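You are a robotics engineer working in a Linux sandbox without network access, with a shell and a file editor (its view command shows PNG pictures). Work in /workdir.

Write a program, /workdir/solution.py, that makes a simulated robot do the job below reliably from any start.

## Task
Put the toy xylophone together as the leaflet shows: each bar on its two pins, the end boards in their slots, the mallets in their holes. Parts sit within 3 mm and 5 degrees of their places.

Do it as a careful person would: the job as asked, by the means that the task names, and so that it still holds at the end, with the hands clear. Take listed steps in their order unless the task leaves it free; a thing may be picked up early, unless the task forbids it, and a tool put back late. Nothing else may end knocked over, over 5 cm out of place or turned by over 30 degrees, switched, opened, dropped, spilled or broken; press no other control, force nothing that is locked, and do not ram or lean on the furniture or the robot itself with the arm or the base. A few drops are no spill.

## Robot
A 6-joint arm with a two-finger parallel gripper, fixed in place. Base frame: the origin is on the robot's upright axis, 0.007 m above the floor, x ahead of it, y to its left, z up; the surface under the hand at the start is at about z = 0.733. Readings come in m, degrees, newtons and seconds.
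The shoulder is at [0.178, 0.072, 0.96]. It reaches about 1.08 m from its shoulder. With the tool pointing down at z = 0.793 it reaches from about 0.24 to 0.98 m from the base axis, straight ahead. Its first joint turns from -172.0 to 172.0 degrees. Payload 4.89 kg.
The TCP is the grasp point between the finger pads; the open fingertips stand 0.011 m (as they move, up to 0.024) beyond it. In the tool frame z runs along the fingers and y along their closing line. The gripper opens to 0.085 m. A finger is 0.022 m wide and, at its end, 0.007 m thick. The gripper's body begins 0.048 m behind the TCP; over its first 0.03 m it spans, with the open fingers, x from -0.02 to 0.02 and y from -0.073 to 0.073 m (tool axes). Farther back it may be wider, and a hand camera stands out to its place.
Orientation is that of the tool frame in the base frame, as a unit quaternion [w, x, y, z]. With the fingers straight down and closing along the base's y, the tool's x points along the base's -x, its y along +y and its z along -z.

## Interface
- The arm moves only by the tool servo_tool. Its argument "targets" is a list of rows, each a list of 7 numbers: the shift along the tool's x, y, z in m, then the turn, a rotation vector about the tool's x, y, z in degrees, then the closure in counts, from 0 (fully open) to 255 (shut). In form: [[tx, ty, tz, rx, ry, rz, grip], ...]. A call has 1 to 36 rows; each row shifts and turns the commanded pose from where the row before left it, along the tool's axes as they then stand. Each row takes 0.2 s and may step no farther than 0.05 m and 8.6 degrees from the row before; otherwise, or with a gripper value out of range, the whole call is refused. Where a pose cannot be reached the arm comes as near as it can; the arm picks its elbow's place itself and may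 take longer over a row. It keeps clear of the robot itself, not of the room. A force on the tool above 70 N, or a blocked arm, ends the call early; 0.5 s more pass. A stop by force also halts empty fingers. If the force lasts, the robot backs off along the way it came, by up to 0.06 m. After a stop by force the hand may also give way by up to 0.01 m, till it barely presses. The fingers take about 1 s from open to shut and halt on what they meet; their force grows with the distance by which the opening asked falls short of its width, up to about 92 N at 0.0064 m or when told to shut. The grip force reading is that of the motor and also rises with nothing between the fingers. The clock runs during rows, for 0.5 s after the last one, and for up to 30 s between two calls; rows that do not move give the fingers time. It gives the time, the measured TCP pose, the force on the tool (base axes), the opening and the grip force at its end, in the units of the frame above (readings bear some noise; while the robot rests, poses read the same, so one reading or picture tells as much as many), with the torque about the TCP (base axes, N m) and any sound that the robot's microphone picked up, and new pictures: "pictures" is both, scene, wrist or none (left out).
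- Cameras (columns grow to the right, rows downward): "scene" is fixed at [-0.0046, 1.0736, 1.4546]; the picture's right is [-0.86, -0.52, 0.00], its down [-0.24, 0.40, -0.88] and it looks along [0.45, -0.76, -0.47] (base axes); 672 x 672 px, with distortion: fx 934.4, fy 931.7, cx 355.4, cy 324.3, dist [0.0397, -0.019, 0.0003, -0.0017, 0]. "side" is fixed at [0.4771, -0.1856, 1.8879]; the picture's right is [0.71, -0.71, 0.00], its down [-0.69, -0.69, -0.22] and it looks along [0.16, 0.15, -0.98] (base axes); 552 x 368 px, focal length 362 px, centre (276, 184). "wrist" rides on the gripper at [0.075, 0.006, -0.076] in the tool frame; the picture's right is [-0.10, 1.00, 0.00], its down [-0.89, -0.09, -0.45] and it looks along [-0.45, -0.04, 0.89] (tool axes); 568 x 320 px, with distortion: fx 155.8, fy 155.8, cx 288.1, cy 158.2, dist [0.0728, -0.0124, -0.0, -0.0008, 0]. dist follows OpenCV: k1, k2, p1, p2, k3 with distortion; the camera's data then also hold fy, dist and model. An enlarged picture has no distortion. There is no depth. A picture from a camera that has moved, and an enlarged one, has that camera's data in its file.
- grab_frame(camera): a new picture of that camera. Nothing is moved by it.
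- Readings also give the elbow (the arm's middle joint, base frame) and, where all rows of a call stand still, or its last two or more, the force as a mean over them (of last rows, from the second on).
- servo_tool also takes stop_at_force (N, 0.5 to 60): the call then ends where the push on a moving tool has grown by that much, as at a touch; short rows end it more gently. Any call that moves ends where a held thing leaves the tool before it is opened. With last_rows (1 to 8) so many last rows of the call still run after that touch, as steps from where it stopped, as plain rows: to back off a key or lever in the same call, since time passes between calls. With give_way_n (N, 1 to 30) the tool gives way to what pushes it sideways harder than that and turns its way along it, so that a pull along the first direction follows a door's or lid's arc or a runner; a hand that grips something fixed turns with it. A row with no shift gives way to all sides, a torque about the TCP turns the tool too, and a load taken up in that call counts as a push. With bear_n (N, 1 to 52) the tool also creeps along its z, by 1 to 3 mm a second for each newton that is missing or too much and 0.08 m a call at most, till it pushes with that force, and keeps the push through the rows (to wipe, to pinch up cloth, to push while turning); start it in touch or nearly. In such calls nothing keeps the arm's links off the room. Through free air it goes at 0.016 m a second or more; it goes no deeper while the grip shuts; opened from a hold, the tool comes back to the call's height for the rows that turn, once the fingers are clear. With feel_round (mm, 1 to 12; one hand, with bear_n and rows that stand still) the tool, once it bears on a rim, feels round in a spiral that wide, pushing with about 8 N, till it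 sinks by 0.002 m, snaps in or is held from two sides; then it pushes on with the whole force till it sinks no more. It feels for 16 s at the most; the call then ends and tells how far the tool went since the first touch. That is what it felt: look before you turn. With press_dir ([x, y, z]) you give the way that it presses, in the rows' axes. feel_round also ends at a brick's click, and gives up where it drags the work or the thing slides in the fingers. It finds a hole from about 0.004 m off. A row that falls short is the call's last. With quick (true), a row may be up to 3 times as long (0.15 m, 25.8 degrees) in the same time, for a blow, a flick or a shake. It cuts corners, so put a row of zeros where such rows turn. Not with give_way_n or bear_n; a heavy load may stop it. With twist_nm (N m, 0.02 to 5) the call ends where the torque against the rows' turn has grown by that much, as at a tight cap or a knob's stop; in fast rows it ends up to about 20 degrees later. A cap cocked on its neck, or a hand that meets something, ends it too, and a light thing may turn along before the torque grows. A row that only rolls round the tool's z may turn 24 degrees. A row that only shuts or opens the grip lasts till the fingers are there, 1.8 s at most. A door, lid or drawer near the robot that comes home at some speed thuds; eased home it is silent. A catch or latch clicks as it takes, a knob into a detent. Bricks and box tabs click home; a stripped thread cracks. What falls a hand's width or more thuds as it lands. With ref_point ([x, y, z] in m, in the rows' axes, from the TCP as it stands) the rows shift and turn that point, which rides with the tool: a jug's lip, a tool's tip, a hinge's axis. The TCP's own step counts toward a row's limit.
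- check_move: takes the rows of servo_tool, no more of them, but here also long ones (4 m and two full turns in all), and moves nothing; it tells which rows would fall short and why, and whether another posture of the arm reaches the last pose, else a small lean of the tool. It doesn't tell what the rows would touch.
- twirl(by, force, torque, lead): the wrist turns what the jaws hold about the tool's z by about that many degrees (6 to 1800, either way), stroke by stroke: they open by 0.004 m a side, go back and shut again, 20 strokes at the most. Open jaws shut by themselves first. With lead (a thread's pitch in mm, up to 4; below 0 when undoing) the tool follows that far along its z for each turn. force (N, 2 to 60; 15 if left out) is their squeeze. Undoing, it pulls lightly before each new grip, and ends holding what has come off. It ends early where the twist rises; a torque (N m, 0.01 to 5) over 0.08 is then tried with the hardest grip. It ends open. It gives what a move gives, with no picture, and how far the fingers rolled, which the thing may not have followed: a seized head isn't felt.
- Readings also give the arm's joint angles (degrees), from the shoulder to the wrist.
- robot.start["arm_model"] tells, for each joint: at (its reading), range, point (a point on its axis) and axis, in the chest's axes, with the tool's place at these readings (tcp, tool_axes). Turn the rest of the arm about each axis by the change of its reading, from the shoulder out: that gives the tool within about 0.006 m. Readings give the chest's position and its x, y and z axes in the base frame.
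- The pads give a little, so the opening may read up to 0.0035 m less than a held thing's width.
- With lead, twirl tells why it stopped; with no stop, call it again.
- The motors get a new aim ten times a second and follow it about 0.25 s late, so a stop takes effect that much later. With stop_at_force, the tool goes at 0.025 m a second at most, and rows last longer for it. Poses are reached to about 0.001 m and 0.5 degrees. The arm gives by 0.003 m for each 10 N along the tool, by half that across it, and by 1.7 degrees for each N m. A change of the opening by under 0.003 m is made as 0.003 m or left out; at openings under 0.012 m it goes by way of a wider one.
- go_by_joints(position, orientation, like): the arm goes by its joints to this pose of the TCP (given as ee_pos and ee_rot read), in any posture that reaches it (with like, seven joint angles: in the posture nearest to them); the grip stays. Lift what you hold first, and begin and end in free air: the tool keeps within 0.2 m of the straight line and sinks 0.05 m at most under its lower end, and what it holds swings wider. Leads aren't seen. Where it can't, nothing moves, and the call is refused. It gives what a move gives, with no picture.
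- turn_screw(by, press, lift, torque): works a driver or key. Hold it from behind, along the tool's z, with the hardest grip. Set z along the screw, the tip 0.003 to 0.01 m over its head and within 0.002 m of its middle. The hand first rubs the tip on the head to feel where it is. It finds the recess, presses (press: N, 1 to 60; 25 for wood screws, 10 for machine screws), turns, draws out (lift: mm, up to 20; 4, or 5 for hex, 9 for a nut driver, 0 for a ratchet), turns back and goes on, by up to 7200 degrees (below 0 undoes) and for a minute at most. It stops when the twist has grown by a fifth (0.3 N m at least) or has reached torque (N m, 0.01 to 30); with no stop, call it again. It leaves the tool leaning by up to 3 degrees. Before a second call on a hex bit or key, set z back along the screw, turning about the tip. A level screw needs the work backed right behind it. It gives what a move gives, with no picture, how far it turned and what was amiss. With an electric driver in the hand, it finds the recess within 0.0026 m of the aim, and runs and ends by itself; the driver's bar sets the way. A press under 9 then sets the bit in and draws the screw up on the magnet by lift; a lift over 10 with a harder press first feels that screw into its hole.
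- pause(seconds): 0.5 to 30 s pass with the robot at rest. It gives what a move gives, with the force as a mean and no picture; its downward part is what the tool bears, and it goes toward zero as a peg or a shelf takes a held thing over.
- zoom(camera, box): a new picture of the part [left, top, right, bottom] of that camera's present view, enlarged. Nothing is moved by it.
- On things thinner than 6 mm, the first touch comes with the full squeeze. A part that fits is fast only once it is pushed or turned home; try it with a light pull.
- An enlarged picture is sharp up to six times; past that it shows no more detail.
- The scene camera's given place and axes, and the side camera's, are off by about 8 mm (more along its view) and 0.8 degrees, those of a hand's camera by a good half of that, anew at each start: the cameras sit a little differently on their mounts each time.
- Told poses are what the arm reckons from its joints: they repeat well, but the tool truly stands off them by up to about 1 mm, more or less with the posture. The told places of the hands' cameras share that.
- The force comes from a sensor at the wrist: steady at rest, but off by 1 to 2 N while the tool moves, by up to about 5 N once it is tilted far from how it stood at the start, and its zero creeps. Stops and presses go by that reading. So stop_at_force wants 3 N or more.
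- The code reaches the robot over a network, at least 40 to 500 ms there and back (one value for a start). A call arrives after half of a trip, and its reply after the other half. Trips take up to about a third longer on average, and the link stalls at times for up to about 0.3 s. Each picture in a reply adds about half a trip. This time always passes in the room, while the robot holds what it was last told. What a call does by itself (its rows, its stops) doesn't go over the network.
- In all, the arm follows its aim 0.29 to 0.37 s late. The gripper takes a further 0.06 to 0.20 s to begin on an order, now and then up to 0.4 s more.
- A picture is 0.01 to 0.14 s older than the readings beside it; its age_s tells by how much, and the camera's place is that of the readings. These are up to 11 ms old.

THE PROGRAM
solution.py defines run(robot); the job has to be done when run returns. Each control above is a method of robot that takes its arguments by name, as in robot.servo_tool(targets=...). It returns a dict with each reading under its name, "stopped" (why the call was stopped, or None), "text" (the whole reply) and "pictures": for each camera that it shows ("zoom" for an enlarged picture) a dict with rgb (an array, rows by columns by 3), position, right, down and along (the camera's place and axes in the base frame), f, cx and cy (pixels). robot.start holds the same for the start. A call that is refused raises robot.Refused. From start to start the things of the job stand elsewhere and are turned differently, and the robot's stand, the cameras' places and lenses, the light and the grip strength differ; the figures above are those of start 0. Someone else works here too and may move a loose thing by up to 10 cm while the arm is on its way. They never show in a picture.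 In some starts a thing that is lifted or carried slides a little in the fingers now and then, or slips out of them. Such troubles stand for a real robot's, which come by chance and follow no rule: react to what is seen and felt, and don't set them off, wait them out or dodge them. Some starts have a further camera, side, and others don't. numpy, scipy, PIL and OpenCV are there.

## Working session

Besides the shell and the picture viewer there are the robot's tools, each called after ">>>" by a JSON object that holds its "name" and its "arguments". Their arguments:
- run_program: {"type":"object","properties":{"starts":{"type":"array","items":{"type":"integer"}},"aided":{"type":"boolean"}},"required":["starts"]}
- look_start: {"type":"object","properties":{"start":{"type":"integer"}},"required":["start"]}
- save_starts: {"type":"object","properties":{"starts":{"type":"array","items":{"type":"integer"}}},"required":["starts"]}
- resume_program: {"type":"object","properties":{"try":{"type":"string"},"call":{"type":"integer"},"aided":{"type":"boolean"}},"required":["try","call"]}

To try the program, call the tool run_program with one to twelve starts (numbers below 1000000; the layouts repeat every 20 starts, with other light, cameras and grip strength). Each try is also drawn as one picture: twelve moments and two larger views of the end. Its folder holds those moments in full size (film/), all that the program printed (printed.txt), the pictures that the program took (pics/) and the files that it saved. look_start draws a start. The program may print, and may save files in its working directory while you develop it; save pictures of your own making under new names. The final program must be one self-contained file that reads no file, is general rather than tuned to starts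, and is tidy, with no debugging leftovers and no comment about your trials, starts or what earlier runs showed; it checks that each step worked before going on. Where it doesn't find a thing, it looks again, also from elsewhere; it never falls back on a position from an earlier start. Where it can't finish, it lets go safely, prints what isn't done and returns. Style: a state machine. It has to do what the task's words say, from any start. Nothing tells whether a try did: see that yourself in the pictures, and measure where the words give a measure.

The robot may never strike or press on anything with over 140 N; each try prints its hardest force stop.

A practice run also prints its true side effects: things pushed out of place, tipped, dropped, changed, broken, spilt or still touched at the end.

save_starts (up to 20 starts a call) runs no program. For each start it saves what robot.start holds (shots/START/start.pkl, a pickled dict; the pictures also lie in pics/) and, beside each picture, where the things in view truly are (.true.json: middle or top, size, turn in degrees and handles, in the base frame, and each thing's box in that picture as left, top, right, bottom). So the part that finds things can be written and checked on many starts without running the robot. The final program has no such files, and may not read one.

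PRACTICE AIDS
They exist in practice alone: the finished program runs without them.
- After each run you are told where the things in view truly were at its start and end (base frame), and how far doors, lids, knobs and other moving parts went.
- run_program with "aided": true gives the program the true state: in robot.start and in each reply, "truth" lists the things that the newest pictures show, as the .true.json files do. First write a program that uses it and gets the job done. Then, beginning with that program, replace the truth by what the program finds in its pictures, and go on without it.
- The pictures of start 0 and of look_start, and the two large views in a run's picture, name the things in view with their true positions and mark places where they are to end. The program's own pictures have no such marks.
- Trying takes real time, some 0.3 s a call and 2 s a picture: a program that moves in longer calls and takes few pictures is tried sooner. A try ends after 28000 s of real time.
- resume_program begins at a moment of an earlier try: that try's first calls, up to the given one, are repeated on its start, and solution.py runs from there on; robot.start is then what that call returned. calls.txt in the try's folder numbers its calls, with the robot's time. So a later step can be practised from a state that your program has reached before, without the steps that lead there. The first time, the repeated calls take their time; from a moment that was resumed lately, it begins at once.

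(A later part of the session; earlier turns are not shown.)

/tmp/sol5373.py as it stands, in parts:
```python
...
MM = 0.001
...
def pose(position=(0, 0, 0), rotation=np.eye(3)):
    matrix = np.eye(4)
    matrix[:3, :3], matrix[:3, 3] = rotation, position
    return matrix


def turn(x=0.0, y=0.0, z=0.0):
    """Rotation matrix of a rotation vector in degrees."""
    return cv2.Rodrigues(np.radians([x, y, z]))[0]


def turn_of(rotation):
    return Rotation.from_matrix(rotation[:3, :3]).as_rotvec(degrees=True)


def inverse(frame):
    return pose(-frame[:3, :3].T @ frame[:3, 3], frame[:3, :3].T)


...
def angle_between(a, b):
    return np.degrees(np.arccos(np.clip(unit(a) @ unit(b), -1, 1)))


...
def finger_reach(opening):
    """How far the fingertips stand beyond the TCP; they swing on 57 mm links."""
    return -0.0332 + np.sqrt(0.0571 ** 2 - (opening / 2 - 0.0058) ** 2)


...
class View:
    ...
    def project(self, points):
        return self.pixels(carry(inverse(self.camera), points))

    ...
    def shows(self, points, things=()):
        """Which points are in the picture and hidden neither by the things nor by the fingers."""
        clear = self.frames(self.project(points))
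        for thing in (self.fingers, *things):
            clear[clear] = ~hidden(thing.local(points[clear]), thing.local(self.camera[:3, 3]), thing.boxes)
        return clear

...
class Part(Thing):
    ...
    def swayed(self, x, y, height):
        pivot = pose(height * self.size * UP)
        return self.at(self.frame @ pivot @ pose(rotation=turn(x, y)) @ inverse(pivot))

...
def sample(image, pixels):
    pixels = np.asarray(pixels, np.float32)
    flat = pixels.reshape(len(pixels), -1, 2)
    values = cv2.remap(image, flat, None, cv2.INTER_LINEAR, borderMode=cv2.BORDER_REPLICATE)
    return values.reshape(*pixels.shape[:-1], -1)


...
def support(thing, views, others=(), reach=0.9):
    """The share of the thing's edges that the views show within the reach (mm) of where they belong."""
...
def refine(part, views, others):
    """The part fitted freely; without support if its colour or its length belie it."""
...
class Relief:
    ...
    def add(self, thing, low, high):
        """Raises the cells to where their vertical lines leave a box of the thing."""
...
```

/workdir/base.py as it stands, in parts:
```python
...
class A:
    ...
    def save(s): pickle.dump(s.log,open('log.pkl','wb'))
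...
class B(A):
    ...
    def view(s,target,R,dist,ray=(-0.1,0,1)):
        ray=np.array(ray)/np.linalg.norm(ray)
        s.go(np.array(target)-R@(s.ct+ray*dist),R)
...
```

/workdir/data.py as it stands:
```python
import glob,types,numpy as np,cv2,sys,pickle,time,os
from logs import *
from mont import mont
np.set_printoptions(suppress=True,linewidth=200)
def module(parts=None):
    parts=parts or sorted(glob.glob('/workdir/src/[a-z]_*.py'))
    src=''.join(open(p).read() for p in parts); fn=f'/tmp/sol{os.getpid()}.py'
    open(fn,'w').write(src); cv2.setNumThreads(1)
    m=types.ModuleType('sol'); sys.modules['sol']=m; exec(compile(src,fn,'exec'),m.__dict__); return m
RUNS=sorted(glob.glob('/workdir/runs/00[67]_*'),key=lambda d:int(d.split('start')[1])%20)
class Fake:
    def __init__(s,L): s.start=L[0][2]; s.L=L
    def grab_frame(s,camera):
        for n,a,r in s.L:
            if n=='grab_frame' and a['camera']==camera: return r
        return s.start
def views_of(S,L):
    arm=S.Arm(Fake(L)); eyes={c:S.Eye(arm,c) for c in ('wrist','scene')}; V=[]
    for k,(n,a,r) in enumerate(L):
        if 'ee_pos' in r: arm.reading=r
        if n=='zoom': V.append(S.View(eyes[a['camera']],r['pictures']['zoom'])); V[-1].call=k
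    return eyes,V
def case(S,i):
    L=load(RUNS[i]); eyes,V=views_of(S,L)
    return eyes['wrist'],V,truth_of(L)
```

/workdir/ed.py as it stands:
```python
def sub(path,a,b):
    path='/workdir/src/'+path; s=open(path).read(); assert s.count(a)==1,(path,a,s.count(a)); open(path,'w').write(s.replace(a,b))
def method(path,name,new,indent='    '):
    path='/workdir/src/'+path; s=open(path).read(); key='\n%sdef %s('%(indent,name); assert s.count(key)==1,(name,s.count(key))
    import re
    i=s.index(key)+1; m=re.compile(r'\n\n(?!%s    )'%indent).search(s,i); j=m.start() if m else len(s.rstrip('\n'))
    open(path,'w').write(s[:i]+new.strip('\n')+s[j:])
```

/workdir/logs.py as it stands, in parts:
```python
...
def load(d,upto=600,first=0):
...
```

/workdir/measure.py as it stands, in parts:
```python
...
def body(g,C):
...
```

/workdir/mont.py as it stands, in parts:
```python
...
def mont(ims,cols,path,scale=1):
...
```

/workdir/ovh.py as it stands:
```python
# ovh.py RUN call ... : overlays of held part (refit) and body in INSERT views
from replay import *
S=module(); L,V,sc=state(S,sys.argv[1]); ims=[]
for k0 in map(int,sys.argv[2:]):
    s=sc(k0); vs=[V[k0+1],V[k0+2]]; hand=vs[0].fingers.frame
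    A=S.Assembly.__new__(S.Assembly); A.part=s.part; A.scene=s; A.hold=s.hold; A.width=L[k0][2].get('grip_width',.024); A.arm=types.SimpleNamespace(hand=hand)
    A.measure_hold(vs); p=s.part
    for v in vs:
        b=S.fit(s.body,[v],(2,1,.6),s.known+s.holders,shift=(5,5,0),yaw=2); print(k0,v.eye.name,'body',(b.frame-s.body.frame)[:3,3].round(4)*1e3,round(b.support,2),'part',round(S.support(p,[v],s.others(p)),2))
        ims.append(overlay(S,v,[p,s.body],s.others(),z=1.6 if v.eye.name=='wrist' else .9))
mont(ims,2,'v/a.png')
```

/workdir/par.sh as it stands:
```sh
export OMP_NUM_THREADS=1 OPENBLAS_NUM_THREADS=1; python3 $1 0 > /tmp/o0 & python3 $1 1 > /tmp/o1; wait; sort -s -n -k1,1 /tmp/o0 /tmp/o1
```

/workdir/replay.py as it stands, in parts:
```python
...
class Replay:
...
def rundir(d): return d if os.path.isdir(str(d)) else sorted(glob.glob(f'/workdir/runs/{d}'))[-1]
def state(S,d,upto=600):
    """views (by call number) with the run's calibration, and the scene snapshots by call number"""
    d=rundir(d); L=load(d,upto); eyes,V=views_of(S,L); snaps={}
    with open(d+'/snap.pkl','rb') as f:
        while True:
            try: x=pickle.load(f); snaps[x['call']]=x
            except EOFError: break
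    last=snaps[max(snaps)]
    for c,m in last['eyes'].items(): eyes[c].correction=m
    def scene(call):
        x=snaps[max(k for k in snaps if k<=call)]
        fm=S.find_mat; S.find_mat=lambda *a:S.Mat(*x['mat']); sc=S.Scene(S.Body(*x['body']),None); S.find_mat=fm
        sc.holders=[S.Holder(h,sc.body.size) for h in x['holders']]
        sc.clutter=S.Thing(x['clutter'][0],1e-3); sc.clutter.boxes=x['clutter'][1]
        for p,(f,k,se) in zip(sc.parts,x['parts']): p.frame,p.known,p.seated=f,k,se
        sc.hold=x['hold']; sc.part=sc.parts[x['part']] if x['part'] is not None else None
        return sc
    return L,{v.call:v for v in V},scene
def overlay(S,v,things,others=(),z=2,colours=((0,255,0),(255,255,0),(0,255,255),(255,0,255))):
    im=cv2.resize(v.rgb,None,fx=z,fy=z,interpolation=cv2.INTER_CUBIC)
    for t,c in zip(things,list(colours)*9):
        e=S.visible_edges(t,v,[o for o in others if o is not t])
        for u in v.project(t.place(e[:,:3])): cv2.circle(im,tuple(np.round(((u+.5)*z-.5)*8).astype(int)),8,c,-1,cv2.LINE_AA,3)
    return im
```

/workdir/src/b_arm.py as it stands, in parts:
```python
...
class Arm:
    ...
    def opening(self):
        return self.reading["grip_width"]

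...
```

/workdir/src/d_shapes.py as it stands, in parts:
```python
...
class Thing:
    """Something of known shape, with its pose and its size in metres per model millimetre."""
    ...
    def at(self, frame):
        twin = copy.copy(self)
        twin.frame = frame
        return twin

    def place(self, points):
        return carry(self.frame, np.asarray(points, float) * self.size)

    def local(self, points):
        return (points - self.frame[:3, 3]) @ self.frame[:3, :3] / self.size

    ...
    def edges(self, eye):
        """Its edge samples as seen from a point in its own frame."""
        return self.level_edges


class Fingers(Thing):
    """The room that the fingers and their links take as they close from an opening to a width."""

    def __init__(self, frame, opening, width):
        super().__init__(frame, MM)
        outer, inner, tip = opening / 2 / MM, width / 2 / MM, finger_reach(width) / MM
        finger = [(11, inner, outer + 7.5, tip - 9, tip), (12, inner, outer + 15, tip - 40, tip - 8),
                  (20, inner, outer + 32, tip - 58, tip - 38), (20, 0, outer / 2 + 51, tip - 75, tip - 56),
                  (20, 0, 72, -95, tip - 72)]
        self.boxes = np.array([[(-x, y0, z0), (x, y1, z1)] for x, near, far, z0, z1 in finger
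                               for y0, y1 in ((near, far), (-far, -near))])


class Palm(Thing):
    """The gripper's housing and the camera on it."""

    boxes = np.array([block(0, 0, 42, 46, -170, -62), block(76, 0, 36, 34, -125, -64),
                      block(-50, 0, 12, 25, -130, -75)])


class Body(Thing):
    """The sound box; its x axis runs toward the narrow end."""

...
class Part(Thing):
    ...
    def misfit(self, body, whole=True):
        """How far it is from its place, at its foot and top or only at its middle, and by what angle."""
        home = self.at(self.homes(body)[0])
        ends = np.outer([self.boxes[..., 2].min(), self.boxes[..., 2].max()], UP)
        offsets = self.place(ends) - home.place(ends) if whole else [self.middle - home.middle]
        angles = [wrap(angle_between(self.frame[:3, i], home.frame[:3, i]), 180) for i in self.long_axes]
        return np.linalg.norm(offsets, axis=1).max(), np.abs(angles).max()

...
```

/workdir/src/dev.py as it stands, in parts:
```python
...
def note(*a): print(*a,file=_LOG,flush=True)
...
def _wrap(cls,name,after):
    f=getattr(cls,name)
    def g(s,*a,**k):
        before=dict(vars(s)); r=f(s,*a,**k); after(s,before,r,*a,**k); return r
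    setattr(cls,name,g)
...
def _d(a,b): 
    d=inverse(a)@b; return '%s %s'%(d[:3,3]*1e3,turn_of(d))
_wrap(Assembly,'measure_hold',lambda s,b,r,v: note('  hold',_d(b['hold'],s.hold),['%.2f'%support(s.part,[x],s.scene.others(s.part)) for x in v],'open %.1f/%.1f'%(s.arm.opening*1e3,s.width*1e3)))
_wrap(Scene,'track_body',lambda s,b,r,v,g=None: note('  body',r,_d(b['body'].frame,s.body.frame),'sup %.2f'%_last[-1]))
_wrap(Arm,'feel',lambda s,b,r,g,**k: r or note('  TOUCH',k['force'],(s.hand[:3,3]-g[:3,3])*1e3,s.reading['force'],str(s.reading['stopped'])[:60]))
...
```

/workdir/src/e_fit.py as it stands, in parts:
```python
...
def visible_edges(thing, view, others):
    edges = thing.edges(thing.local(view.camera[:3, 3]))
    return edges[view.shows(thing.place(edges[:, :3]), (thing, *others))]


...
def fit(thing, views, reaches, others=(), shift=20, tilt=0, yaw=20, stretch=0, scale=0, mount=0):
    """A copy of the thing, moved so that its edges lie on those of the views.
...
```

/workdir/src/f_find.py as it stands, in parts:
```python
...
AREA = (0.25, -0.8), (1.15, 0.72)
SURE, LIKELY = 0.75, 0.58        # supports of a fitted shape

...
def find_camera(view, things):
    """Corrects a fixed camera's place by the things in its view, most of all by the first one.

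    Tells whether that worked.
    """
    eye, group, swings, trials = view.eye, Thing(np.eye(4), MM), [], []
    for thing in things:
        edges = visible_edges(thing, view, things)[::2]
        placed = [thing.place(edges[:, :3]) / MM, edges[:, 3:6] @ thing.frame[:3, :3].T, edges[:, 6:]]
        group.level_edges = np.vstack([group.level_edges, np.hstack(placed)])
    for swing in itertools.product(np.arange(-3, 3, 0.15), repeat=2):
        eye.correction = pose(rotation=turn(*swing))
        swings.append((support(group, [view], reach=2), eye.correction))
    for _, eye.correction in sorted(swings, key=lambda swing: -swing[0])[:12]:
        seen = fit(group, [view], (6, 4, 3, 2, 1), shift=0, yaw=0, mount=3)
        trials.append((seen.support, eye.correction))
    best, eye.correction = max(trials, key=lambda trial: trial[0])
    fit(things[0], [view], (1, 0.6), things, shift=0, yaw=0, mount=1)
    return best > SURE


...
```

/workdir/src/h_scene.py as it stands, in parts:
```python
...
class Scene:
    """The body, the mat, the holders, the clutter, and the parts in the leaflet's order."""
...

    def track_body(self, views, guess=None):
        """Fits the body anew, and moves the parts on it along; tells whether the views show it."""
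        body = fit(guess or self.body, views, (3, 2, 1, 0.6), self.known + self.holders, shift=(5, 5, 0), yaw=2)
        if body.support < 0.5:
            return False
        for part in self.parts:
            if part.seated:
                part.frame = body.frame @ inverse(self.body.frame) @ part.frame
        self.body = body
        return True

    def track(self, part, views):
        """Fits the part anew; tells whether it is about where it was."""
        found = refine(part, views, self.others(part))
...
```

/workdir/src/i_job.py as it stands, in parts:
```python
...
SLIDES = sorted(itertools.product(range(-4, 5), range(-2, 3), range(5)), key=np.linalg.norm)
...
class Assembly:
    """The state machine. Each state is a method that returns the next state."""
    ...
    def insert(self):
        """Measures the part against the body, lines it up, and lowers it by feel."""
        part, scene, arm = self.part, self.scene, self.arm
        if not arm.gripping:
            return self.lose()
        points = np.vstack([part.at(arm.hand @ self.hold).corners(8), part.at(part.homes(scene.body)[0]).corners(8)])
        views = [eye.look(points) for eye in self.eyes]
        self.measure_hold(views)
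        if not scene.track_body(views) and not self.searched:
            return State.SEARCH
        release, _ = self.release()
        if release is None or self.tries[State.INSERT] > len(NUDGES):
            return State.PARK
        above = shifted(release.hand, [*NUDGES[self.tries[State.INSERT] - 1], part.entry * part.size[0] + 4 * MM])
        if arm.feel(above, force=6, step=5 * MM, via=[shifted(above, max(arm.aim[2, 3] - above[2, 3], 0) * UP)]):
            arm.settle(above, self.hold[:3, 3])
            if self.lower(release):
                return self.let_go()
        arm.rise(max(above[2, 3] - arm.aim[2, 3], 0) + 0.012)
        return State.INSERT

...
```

View /workdir/v/a.png

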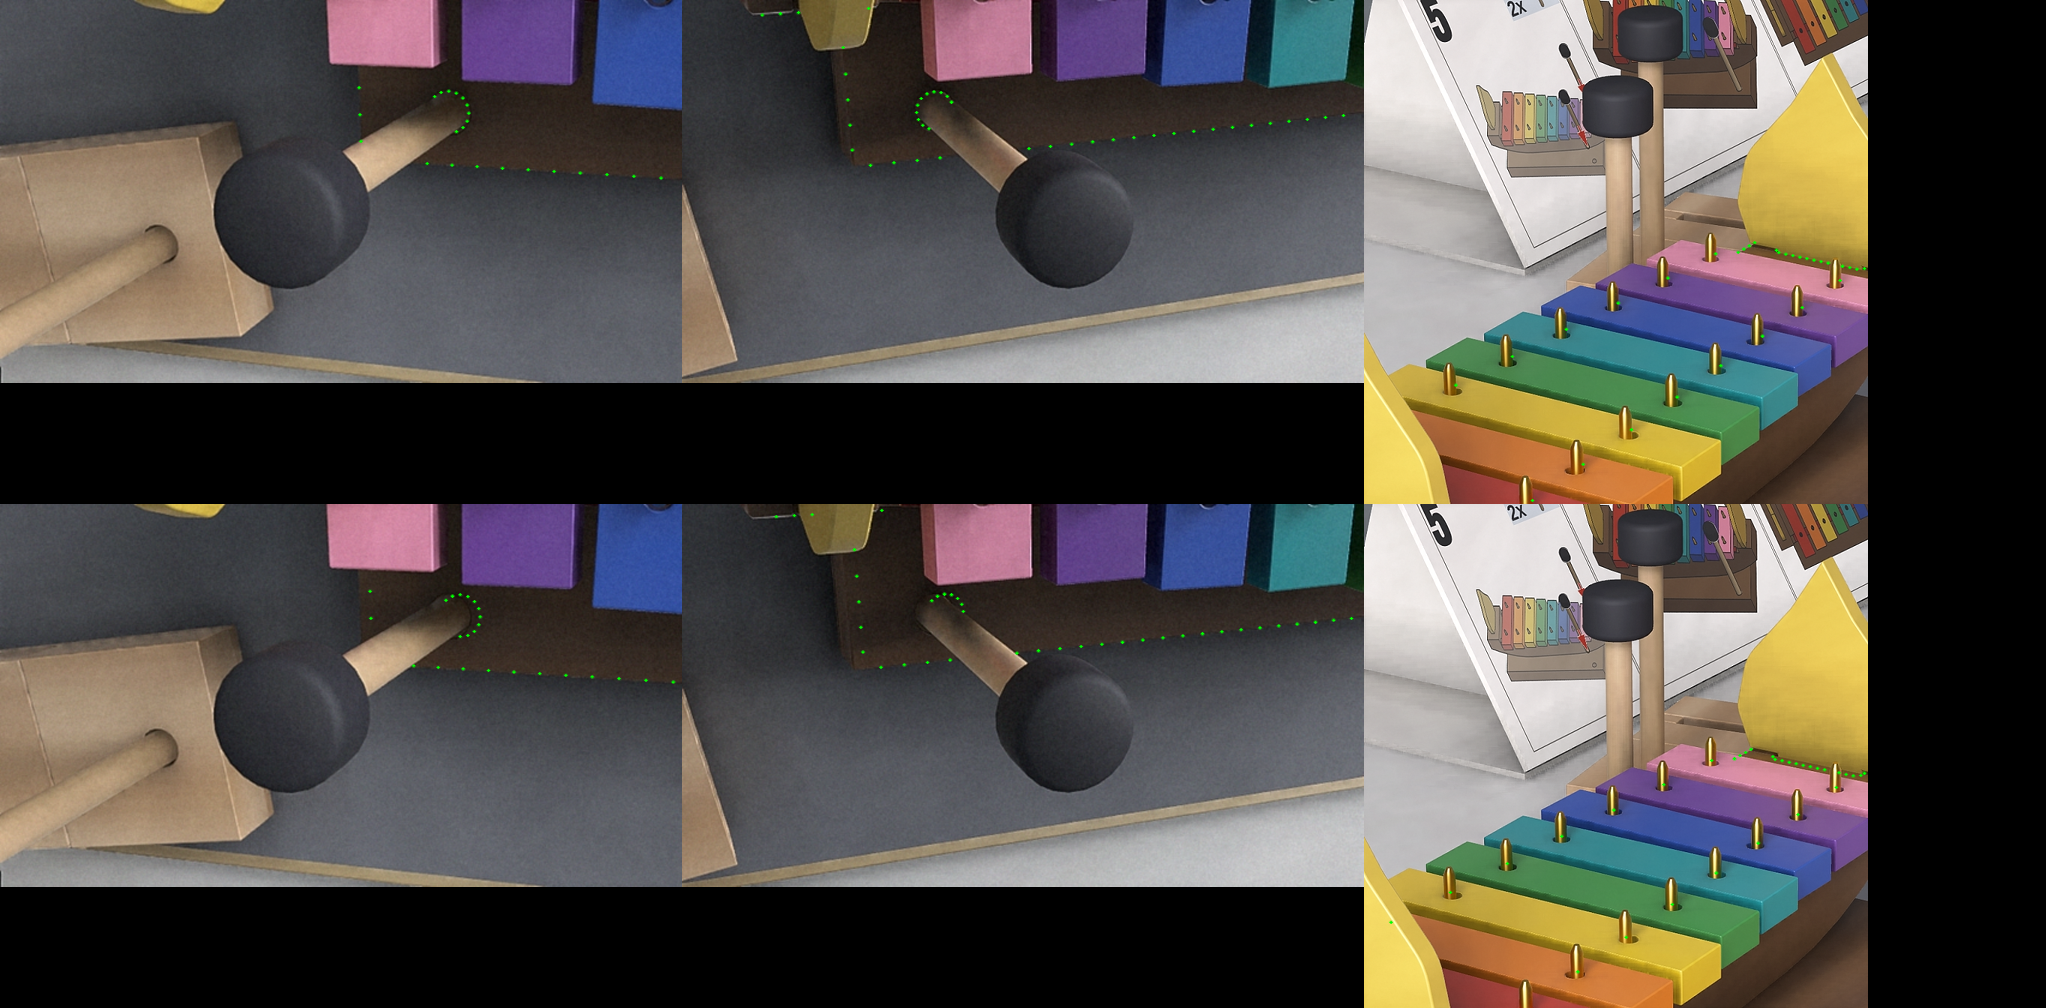

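```bash
cd /workdir && cat > /tmp/e.py <<'E'
from ed import *
sub('d_shapes.py','''        return self.level_edges


class Fingers''','''        return self.level_edges

    def pieces(self):
        return [self]


class Group(Thing):
    """Things that move as one, in the frame of the first of them."""

    def __init__(self, things):
        super().__init__(things[0].frame, things[0].size)
        self.members = [thing.at(inverse(self.frame) @ thing.frame) for thing in things]

    def edges(self, eye):
        rows = []
        for member in self.members:
            points, ways, kinds = np.hsplit(member.edges(member.local(eye * self.size)), [3, 6])
            rows.append(np.hstack([member.place(points) / self.size, ways @ member.frame[:3, :3].T, kinds]))
        return np.vstack(rows)

    def pieces(self):
        return [member.at(self.frame @ member.frame) for member in self.members]


class Fingers''')
sub('e_fit.py','(thing, *others))]','(*thing.pieces(), *others))]')
sub('f_find.py','''    eye, group, swings, trials = view.eye, Thing(np.eye(4), MM), [], []
    for thing in things:
        edges = visible_edges(thing, view, things)[::2]
        placed = [thing.place(edges[:, :3]) / MM, edges[:, 3:6] @ thing.frame[:3, :3].T, edges[:, 6:]]
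        group.level_edges = np.vstack([group.level_edges, np.hstack(placed)])
''','''    eye, group, swings, trials = view.eye, Thing(things[0].frame, things[0].size), [], []
    group.level_edges = visible_edges(Group(things), view, [])[::2]
''')
method('h_scene.py','track_body','''
    def track_body(self, views, guess=None):
        """Fits the body anew, with the parts that sit on it; tells whether the views show it."""
        things = [self.body] + [part for part in self.parts if part.seated]
        others = [thing for thing in self.others() if thing not in things]
        group = Group(things).at((guess or self.body).frame)
        group = fit(group, views, (3, 2, 1, 0.6), others, shift=(5, 5, 0), yaw=2)
        if group.support < LIKELY:
            return False
        for thing, moved in zip(things, group.pieces()):
            thing.frame = moved.frame
        return True
''')
sub('dev.py',"_wrap(Scene,'track_body',lambda s,b,r,v,g=None: note('  body',r,_d(b['body'].frame,s.body.frame),'sup %.2f'%_last[-1]))",'''_tb=Scene.track_body
def _tb2(s,*a):
    f=s.body.frame; r=_tb(s,*a); note('  body',r,_d(f,s.body.frame),'sup %.2f'%_last[-1]); return r
Scene.track_body=_tb2''')
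E
PYTHONPATH=. python3 /tmp/e.py
cat > t31.py <<'E'
from replay import *
S=module()
out=[]
for d in sorted(glob.glob('runs/014_*'))[int(sys.argv[1])::2]:
    L=V=None; L,V,sc=state(S,d); snaps=[]
    with open(d+'/snap.pkl','rb') as f:
        while True:
            try: x=pickle.load(f); snaps.append((x['call'],x['state']))
            except EOFError: break
    ref=sc(61).body
    for (k,st),(k2,_) in zip(snaps,snaps[1:]):
        if d.endswith('t18') and k>380: break
        s=sc(k); s2=sc(k2); p=s.part
        if st=='INSERT' or (st=='INSPECT' and p.misfit(s.body)[0]<.04):
            vs=[V[c] for c in V if k<c<=k2]
            if not vs: continue
            if st=='INSERT': p.frame=vs[0].fingers.frame@s.hold
            b=S.fit(s.body,vs,(3,2,1,.6),s.known+s.holders,shift=(5,5,0),yaw=2)
            row=[int(d.split('start')[1]),k,st=='INSERT',s.parts.index(p),*(ref.local(b.place(p.home))-p.home)[:2],b.support]
            things=[s.body]+[q for q in s.parts if q.seated]; others=[t for t in s.others() if t not in things]
            for off in ((0,0,0),(.003,0,0),(-.002,.002,0)):
                g=S.fit(S.Group(things).at(s.body.frame@S.pose(off)),vs,(3,2,1,.6),others,shift=(5,5,0),yaw=2)
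                row+=[*(ref.local(g.place(p.home))-p.home)[:2],g.support]
            g=S.fit(S.Group(things).at(s.body.frame@S.pose((.03,0.003,0))),vs,(3,2,1,.6),others,shift=(5,5,0),yaw=2)
            out.append(row+[g.support])
np.save('/tmp/t31_%s.npy'%sys.argv[1],out)
E
time bash par.sh t31.py
cat > t32.py <<'E'
import numpy as np
np.set_printoptions(suppress=True,precision=2,linewidth=200)
a=np.vstack([np.load('/tmp/t31_%d.npy'%i) for i in (0,1)])
for ins in (1,0):
  for nm,lo,hi in (('bars0-3',0,4),('bars4-7',4,8),('boards',8,10),('mallets',10,12)):
    b=a[(a[:,2]==ins)&(a[:,3]>=lo)&(a[:,3]<hi)]
    n=lambda i:np.linalg.norm(b[:,i:i+2],axis=1)
    print('INSERT' if ins else 'INSPECT',nm,len(b),'old rms %.2f max %.1f smin %.2f'%(np.sqrt((n(4)**2).mean()),n(4).max(),b[:,6].min()),'| new rms %.2f max %.1f smin %.2f'%(np.sqrt((n(7)**2).mean()),n(7).max(),b[:,9].min()),'| pull-in max %.1f %.1f'%tuple(np.linalg.norm(b[:,i:i+2]-b[:,7:9],axis=1).max() for i in (10,13)),'| 30mm sup med %.2f max %.2f'%(np.median(b[:,16]),b[:,16].max()))
E
python3 t32.py
```

```text
INSERT bars0-3 58 old rms 0.20 max 0.4 smin 0.87 | new rms 0.21 max 0.4 smin 0.87 | pull-in max 0.0 0.1 | 30mm sup med 0.47 max 0.61
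INSERT bars4-7 48 old rms 0.28 max 0.6 smin 0.88 | new rms 0.22 max 0.6 smin 0.89 | pull-in max 0.0 0.0 | 30mm sup med 0.52 max 0.60
INSERT boards 24 old rms 0.44 max 0.9 smin 0.76 | new rms 0.32 max 0.6 smin 0.88 | pull-in max 0.1 0.3 | 30mm sup med 0.47 max 0.62
INSERT mallets 24 old rms 0.26 max 0.5 smin 0.64 | new rms 0.21 max 0.4 smin 0.84 | pull-in max 0.0 0.3 | 30mm sup med 0.42 max 0.48
INSPECT bars0-3 48 old rms 0.20 max 0.4 smin 0.80 | new rms 0.19 max 0.4 smin 0.80 | pull-in max 0.0 0.1 | 30mm sup med 0.50 max 0.62
INSPECT bars4-7 48 old rms 0.21 max 0.5 smin 0.75 | new rms 0.17 max 0.4 smin 0.79 | pull-in max 0.1 0.0 | 30mm sup med 0.51 max 0.58
INSPECT boards 24 old rms 0.30 max 0.6 smin 0.73 | new rms 0.25 max 0.4 smin 0.73 | pull-in max 0.0 0.0 | 30mm sup med 0.48 max 0.63
INSPECT mallets 29 old rms 0.79 max 2.9 smin 0.63 | new rms 0.23 max 0.4 smin 0.84 | pull-in max 0.1 0.0 | 30mm sup med 0.46 max 0.58
real	2m11.123s
user	3m47.104s
sys	0m2.335s
```

```bash
cd /workdir && cat > /tmp/e.py <<'E'
from ed import *
sub('h_scene.py','def track_body(self, views, guess=None):','def track_body(self, views, guess=None, least=FIRM):')
sub('h_scene.py','if group.support < LIKELY:','if group.support < least:')
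sub('f_find.py','SURE, LIKELY = 0.75, 0.58 ','SURE, FIRM, LIKELY = 0.75, 0.68, 0.58 ')
sub('i_job.py','if not scene.track_body(views) and not self.searched:','if not scene.track_body(views, least=LIKELY if self.searched else FIRM):')
sub('dev.py','''def _tb2(s,*a):
    f=s.body.frame; r=_tb(s,*a)''','''def _tb2(s,*a,**k):
    f=s.body.frame; r=_tb(s,*a,**k)''')
E
PYTHONPATH=. python3 /tmp/e.py; awk '/call 61 /{f=1} f{print; n++} n>44{exit}' runs/014_start9/dev.txt | grep -v "LIFT\|CARRY\|body\|CHOOSE" | cut -c1-120;  awk '/call 109 /{f=1} f{print; n++} n>27{exit}' runs/014_start109/dev.txt | grep -v "LIFT\|CARRY\|body\|CHOOSE" | cut -c1-120
```

```text
== INSPECT red bar call 61 t=118 real=446
  track red bar True [-0.   0.2  0.8] [0.4 0.4 0.1] sup 1.00 misfit 332.9 75.2 tilt 1.1
== GRASP red bar call 67 t=169 real=462
  grasp c8.9 (8, 0, 0) ang[-87.4  12.9   0.6] op13
  settle [-0.5  0.1 -1.1]
  release short 1.1 ang [17.4 -0.4 -0.1]
== INSERT red bar call 79 t=204 real=490
  hold [ 1.2  0.5 -2.5] [0.  0.2 0.2] ['0.85', '0.64'] open 27.3/26.0
  release short 0.0 ang [17.2 -0.6 -0.2]
  settle [ 0.  -0.6  0.6]
  TOUCH 5 [-0.3 -0.3 21.3] [0.1, 0.1, 0.8] stopped in row 6: the force on the tool changed by as much a
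== INSERT red bar call 87 t=227 real=547
  hold [-0.4  0.3  0.1] [ 0.3 -0.1  0. ] ['0.91', '0.57'] open 27.3/26.0
  release short 0.0 ang [17.2 -0.6  0.2]
  settle [0.3 0.6 0.3]
  TOUCH 5 [-0.7 -0.3 21.9] [0.3, -0.1, 0.9] stopped in row 6: the force on the tool changed by as much a
== INSERT red bar call 97 t=251 real=592
  hold [ 0.2  0.2 -0.1] [ 0.2 -0.2 -0.1] ['0.91', '0.60'] open 27.3/26.0
  release short 0.0 ang [17.4 -0.5  0.4]
  settle [0.5 0.3 0.2]
  TOUCH 5 [-0.1  0.  21.4] [0.0, 0.9, -0.1] stopped in row 6: the force on the tool changed by as much a
== INSERT red bar call 105 t=272 real=625
  hold [-0.1  0.   0.5] [0.4 0.3 0. ] ['0.91', '0.56'] open 27.3/26.0
  release short 0.0 ang [17.4 -0.9  0.7]
  settle [ 0.1 -0.2  0.3]
  TOUCH 5 [0.  0.2 6.1] [0.6, 0.3, 0.1] stopped in row 14: the force on the tool changed by as much 
== INSERT red bar call 110 t=292 real=665
  hold [ 0.1  0.  -0.1] [ 0.2  0.3 -0.1] ['0.91', '0.61'] open 27.3/26.0
  release short 0.0 ang [17.5 -1.2  0.9]
  settle [ 0.4  0.1 -0.6]
  TOUCH 5 [ 0.2 -0.3  6.9] [0.3, -0.1, 0.7] stopped in row 14: the force on the tool changed by as much 
== INSERT red bar call 116 t=312 real=705
  hold [-0.1  0.1  0.2] [0.6 0.  0. ] ['0.93', '0.59'] open 26.7/26.0
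  release short 0.0 ang [17.4 -1.5  1.4]
  settle [ 0.   0.6 -0.2]
  TOUCH 5 [-0.6 -0.  22.7] [0.2, 0.3, 1.3] stopped in row 5: the force on the tool changed by as much a
== INSPECT orange bar call 109 t=293 real=646
  track orange bar True [-0.2  0.  -0.1] [ 1.3 -0.2  0.3] sup 0.99 misfit 327.0 71.5 tilt 1.1
== GRASP orange bar call 115 t=305 real=655
  grasp c13.3 (-48, 0, 0) ang[90.8 10.9 17.9] op13
  settle [ 0.1 -0.6 -0.5]
  release short 7.8 ang [17.6 17.6  5.6]
== INSERT orange bar call 128 t=342 real=685
  hold [-1.9  0.2  1.7] [0.3 0.1 0.1] ['0.82', '0.61'] open 26.7/25.9
  release short 9.6 ang [17.5 17.7  5.2]
  settle [-0.2  0.4 -0.3]
  TOUCH 5 [-0.6 -0.4 14.2] [-1.7, -0.2, 0.5] stopped in row 5: the force on the tool changed by as much a
== INSERT orange bar call 135 t=362 real=719
  hold [0.5 0.4 0.8] [ 0.6 -1.4 -0.1] ['0.76', '0.65'] open 26.7/25.9
  release short 9.2 ang [17.7 16.6  4.3]
  settle [-0.3 -0.6  0.5]
  TOUCH 5 [-0.3 -0.1  8.9] [-0.5, 0.2, 0.3] stopped in row 8: the force on the tool changed by as much a
== INSERT orange bar call 144 t=385 real=757
  hold [ 1.5 -0.1  3.2] [ 1.3 -4.6  0.5] ['0.97', '0.95'] open 26.4/25.9
  release short 8.2 ang [17.4 12.6  1.5]
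  settle [ 0.   0.3 -0.7]
== INSPECT orange bar call 152 t=398 real=769
```

```bash
cd /workdir && sed -i 's/state(S,sys.argv\[1\])/state(S,sys.argv[1],max(map(int,sys.argv[2:]))+3)/' ovh.py && python3 ovh.py 014_start9 79
```

```text
79 wrist body [ 0.  -0.6  0. ] 0.97 part 0.85
79 scene body [0.1 0.  0. ] 0.94 part 0.64
```

View /workdir/v/a.png

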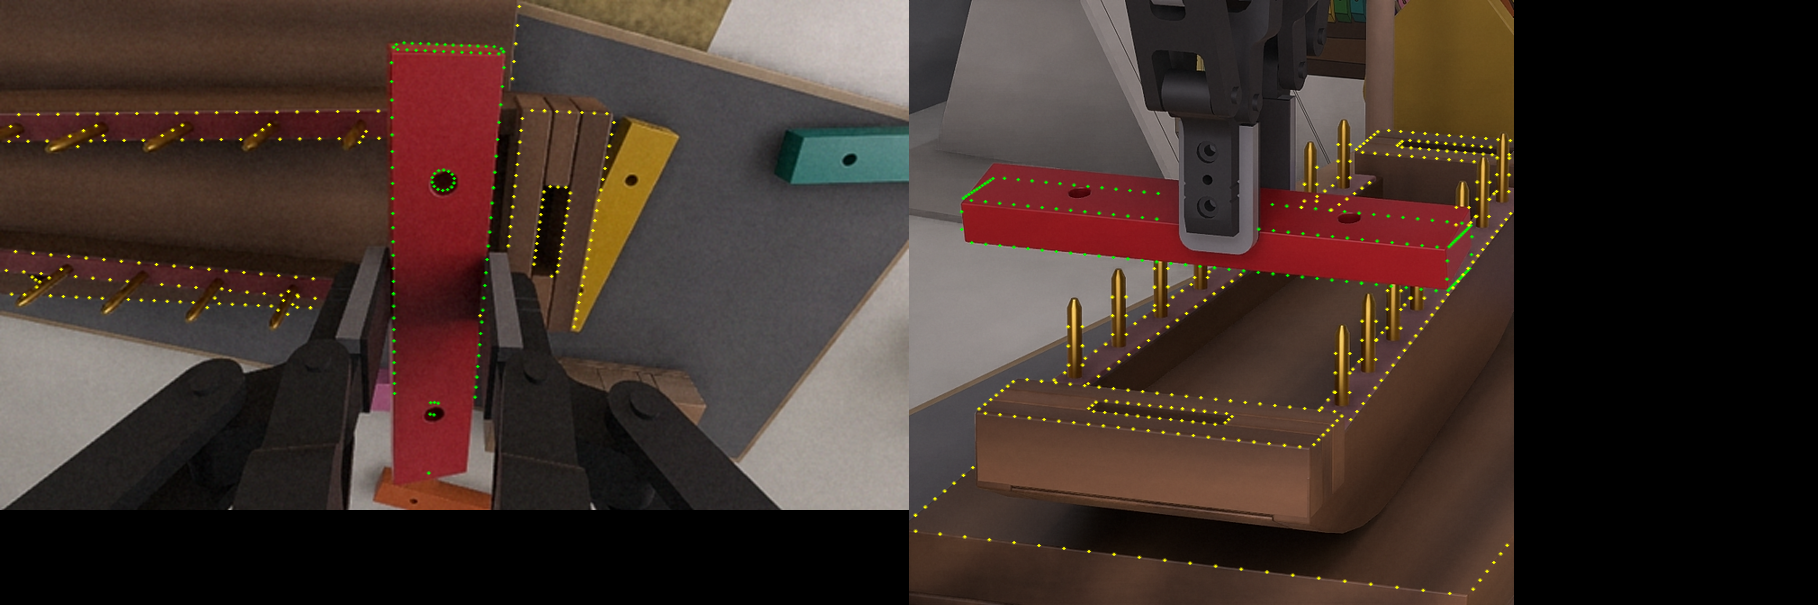

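```bash
cd /workdir && cat > /tmp/e.py <<'E'
from ed import *
method('i_job.py','measure_hold','''
    def likely_holds(self):
        """Ways in which the part may sit in the fingers, each with the leeway for its fit.

        Mostly it lies flat between the pads, perhaps slid and swung; else it is cocked.
        """
        held, pinched = self.part.at(self.arm.hand @ self.hold), np.abs(self.hold[1, :3])
        pivot = self.arm.hand @ pose((0, 0, finger_reach(self.width) - 8 * MM))
        flat = dict(shift=10.2 - 10 * pinched, tilt=0.3 + 10 * pinched[:2], yaw=0.3 + 10 * pinched[2])
        yield held, flat
        for sway in held.sways:
            yield held.swayed(*sway), dict(shift=10, tilt=10, yaw=2)
        for pitch, x, z in SLIDES[1:]:
            slide = pose((8 * x * MM, 0, 7 * z * MM), turn(y=6 * pitch))
            yield held.at(pivot @ slide @ inverse(pivot) @ held.frame), flat

    def measure_hold(self, views):
        """Fits the held part so that every view agrees."""
        others, least = self.scene.others(self.part), 0.45
        for guess, leeway in self.likely_holds():
            found = fit(guess, views, (5, 3, 2, 1.5, 1.2), others, **leeway)
            agreed = min(support(found, [view], others) for view in views)
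            if agreed > least:
                self.hold, least = inverse(self.arm.hand) @ found.frame, agreed + 0.03
            if least > 0.9:
                break
        self.part.frame = self.arm.hand @ self.hold
''')
E
PYTHONPATH=. python3 /tmp/e.py
cat >> replay.py <<'E'
def steps(d):
    snaps=[]
    with open(rundir(d)+'/snap.pkl','rb') as f:
        while True:
            try: x=pickle.load(f); snaps.append((x['call'],x['state']))
            except EOFError: break
    return [(k,k2,st) for (k,st),(k2,_) in zip(snaps,snaps[1:]) if k2>k]
E
cat > t33.py <<'E'
from replay import *
S=module()
for d in sorted(glob.glob('runs/014_*')+glob.glob('runs/013_start2[12]'))[int(sys.argv[1])::2]:
    L=V=None; L,V,sc=state(S,d); n=0; seen=set()
    for k,k2,st in steps(d):
        if st!='INSERT' or (d.endswith('t18') and k>380): continue
        s=sc(k); vs=[V[c] for c in V if k<c<=k2]
        if not vs or s.parts.index(s.part) in seen: continue
        seen.add(s.parts.index(s.part))
        hand=vs[0].fingers.frame; t=time.time()
        A=S.Assembly.__new__(S.Assembly); A.part=s.part; A.scene=s; A.hold=s.hold; A.width=L[k][2].get('grip_width',.024); A.arm=types.SimpleNamespace(hand=hand)
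        A.measure_hold(vs); p=s.part; D=S.inverse(s.hold)@A.hold; sup=[round(S.support(p,[v],s.others(p)),2) for v in vs]
        cock=S.angle_between(s.hold[1,:3],A.hold[1,:3]) if 'mallet' not in p.name else np.degrees(abs(A.hold[1,2]))
        if cock>1.2 or min(sup)<.85 or abs(D[2,3])>.01: print(d.split('start')[1],k,p.name,(D[:3,3]*1e3).round(1),S.turn_of(D).round(1),'cock %.1f'%cock,sup,'%.0fs'%(time.time()-t),flush=True)
E
time bash par.sh t33.py
```

```text
9 79 red bar [ 1.   1.6 -0.4] [12.3 -0.1  0.1] cock 12.3 [0.98, 1.0] 0s
9 153 orange bar [ 2.  -0.7 -0.8] [ 9.5 -0.6  1.9] cock 9.7 [0.96, 1.0] 0s
9 178 yellow bar [ 0.3 -0.6 -0.1] [ 4.2  0.3 -0.5] cock 4.3 [0.97, 0.99] 0s
9 259 teal bar [ 1.6 -1.3 -1.6] [ 4.6 -0.3 -0. ] cock 4.6 [1.0, 0.99] 0s
9 285 blue bar [ 1.1 -1.6 -1.3] [ 4.3 -0.2 -0.2] cock 4.3 [1.0, 1.0] 0s
9 333 pink bar [ 1.6 -1.6 -1.3] [ 2.8  0.3 -0.2] cock 2.8 [1.0, 0.95] 0s
19 389 mallet [-1.9 -3.6 -1.3] [-1.9 -0.6 -0. ] cock 1.7 [0.98, 0.99] 0s
21 186 end board [  1.7  -0.  -26.6] [-0.1 -0.7  0.2] cock 0.2 [0.99, 0.98] 1s
21 368 end board [ 0.1 -0.1 -0.6] [ 0.3 -0.1  0.1] cock 0.1 [0.94, 0.83] 12s
21 420 mallet [ 0.5 -2.8 -1. ] [-1.6  0.6  0.1] cock 1.6 [0.98, 0.94] 0s
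22 170 end board [ -2.1  -0.  -23.7] [-0.2  1.2 -0.2] cock 0.3 [0.96, 1.0] 1s
100 287 end board [ -0.2   0.1 -11.9] [0.1 0.2 0. ] cock 0.1 [0.97, 0.99] 0s
101 216 blue bar [ 0.1 -0.1 -0.1] [ 4.8 -0.2 -0.1] cock 4.8 [0.99, 1.0] 0s
107 104 orange bar [-0.7  0.  -0. ] [ 4.7 -0.1  0.2] cock 4.7 [0.98, 1.0] 0s
109 79 red bar [ 0.3  0.7 -0.3] [12.3 -0.1 -0.8] cock 12.3 [0.96, 1.0] 0s
109 128 orange bar [0.1 1.4 0.2] [9.3 0.  1. ] cock 9.3 [0.98, 1.0] 0s
109 170 yellow bar [ 0.2  0.2 -0.2] [6.1 0.3 0. ] cock 6.1 [0.98, 1.0] 0s
109 365 end board [ 0.1 -0.2 -1.1] [-0.1 -0.5  0. ] cock 0.1 [0.62, 0.99] 11s
109 418 mallet [-0.  -5.1 -2.6] [-1.8  1.6  0.3] cock 2.2 [0.97, 0.87] 0s
110 76 red bar [0.3 0.1 0.5] [ 5.5  0.1 -0.6] cock 5.5 [0.96, 1.0] 0s
118 395 mallet [-0.2 -0.5  0.2] [-0.  0.  0.] cock 0.0 [0.98, 0.8] 11s
real	1m8.684s
user	1m43.722s
sys	0m2.974s
```

```bash
cd /workdir && cat > t34.py <<'E'
from replay import *
S=module(); out=[]
for d in sorted(glob.glob('runs/014_*')+glob.glob('runs/012_start1[2-7]')+glob.glob('runs/010_start[4568]')+glob.glob('runs/010_start1?'))[int(sys.argv[1])::2]:
    L=V=None; L,V,sc=state(S,d)
    for k,k2,st in steps(d):
        if st!='INSPECT' or (d.endswith('t18') and k>380): continue
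        s=sc(k2); i=sc(k).parts.index(sc(k).part) if 0 else None; p=s.part; vs=[V[c] for c in V if k<c<=k2]
        if not vs or S.support(p,vs,s.others(p))<.8: continue
        for j,(hue,points) in enumerate(p.paints):
            P=p.place(points)
            out.append((int(d.split('start')[1]),k,p.name,j,hue,[S.sample(v.lab,v.project(P))[v.shows(P,s.others(p))] for v in vs]))
pickle.dump(out,open('/tmp/t34_%s.pkl'%sys.argv[1],'wb'))
E
bash par.sh t34.py
cat > t35.py <<'E'
import pickle,numpy as np,collections
np.set_printoptions(suppress=True,precision=2,linewidth=200)
A=sum((pickle.load(open('/tmp/t34_%d.pkl'%i,'rb')) for i in (0,1)),[])
G=collections.defaultdict(list)
for st,k,n,j,hue,l in A: G[n,j,hue].append((st,k,np.vstack(l)))
for (n,j,hue),g in G.items():
    ch=np.array([np.median(np.hypot(x[:,1],x[:,2])) for _,_,x in g]); li=np.array([np.median(x[:,0]) for _,_,x in g])
    dh=lambda x:(np.degrees(np.arctan2(x[:,2],x[:,1]))-(hue or 0)+180)%360-180
    h=np.array([np.median(dh(x)) for _,_,x in g])
    v=np.array([np.sum((x[:,0]<35)&(np.hypot(x[:,1],x[:,2])<12) if hue is None else (np.hypot(x[:,1],x[:,2])>9)&(abs(dh(x))<42))/(len(x)+1) for _,_,x in g])
    print(n,j,len(g),'L %.0f..%.0f C %.0f..%.0f dh %.0f..%.0f'%(li.min(),li.max(),ch.min(),ch.max(),h.min(),h.max()),'votes',np.sort(v)[:5],g[v.argmin()][:2])
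print([np.round(x).astype(int).tolist() for st,k,n,j,hue,l in A if st==112 and n=='mallet' and 345<k<365 and j==1 for x in l])
E
python3 t35.py
```

```text
red bar 0 24 L 21..42 C 35..76 dh -10..13 votes [0.95 0.95 0.95 0.95 0.95] (10, 61)
orange bar 0 40 L nan..nan C nan..nan dh nan..nan votes [0.   0.67 0.83 0.86 0.89] (13, 82)
yellow bar 0 43 L 36..77 C 28..75 dh -8..8 votes [0.75 0.89 0.9  0.91 0.91] (101, 112)
green bar 0 28 L 28..54 C 29..54 dh -5..6 votes [0.67 0.86 0.95 0.95 0.95] (4, 144)
teal bar 0 33 L nan..nan C nan..nan dh nan..nan votes [0.   0.   0.86 0.89 0.89] (5, 205)
blue bar 0 33 L nan..nan C nan..nan dh nan..nan votes [0.   0.67 0.67 0.8  0.83] (5, 235)
purple bar 0 32 L nan..nan C nan..nan dh nan..nan votes [0.   0.   0.75 0.75 0.75] (100, 212)
pink bar 0 31 L nan..nan C nan..nan dh nan..nan votes [0.   0.   0.   0.67 0.75] (10, 263)
end board 0 53 L 23..60 C 21..53 dh -17..12 votes [0.5  0.83 0.86 0.9  0.9 ] (11, 272)
mallet 0 93 L nan..nan C nan..nan dh nan..nan votes [0.  0.  0.  0.  0.8] (100, 321)
mallet 1 93 L 20..60 C 12..34 dh -19..23 votes [0.65 0.65 0.67 0.75 0.75] (4, 404)
[]
numpy/_core/fromnumeric.py:3860: RuntimeWarning: Mean of empty slice.
  return _methods._mean(a, axis=axis, dtype=dtype,
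numpy/_core/_methods.py:144: RuntimeWarning: invalid value encountered in divide
  ret = ret.dtype.type(ret / rcount)
```

```bash
cd /workdir && grep -n -B3 -A3 "track mallet False" runs/014_start112/dev.txt | head -9 | cut -c1-130; cat > t36.py <<'E'
from replay import *
S=module()
L,V,sc=state(S,'014_start112',380)
k,k2,_=[x for x in steps('014_start112') if x[2]=='INSPECT' and x[0]>345][0]
s=sc(k); p=s.part; vs=[V[c] for c in V if k<c<=k2]
f=S.refine(p,vs,s.others(p)); print(k,f.support,S.support(f,vs,s.others(p)),f.misfit(s.body))
for hue,pts in f.paints:
    P=f.place(pts)
    for v in vs: print(hue,np.round(S.sample(v.lab,v.project(P))[v.shows(P,s.others(p))]).astype(int).tolist())
mont([overlay(S,v,[f],s.others(p),z=1 if v.eye.name=='wrist' else .6) for v in vs],3,'v/a.png')
E
python3 t36.py
```

```text
202-  TOUCH 5 [0.7 0.1 5.7] [-0.4, -0.6, 0.1] stopped in row 16: the force on the tool changed by as much 
203-== INSPECT mallet call 359 t=884 real=1153
204-  body True [-0.2  0.1  0. ] [ 0.   0.  -0.1] sup 0.75
205:  track mallet False [0. 0. 0.] [0. 0. 0.] sup 0.98 misfit 0.2 0.0 tilt 0.0
206-== SEARCH mallet call 364 t=892 real=1163
207-  body True [ 0.2 -0.1  0. ] [0.  0.  0.2] sup 0.72
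208-  track mallet True [ 1.4 -0.4 -0. ] [-0.3 -0.8  9.8] sup 0.86 misfit 224.9 0.8 tilt 0.8
209-  find mallet 0.68 [533.8 -27.5 761.5] tilt 95
210-== INSPECT mallet call 374 t=908 real=1280
359 0.0 0.9756146669387817 (np.float64(0.0021706297488773008), np.float64(0.770228583554271))
None [[16, 1, -4], [20, 1, -5], [22, 1, -6], [20, 1, -4], [17, 0, -3], [15, 1, -3], [13, 1, -3], [15, 0, -3]]
None [[13, 1, -3], [16, 1, -4], [18, 1, -4], [17, 0, -3], [11, 1, -2], [9, 0, -1], [10, 0, -2], [11, 1, -3]]
None [[12, 2, -4], [12, 2, -4], [13, 2, -4], [10, 2, -3], [8, 1, -1], [8, 2, -1], [15, 1, -2], [16, 2, -4]]
65 [[21, 0, 7], [23, 0, 7], [29, 0, 6], [35, 1, 8], [43, 0, 9], [48, 1, 10], [53, 0, 12], [56, 0, 12]]
65 [[10, 1, 6], [13, 1, 7], [13, 1, 7], [14, 1, 7], [19, 1, 10], [22, 1, 11], [25, 3, 13], [27, 3, 14]]
65 [[29, 2, 9], [35, 3, 9], [40, 3, 11]]
```

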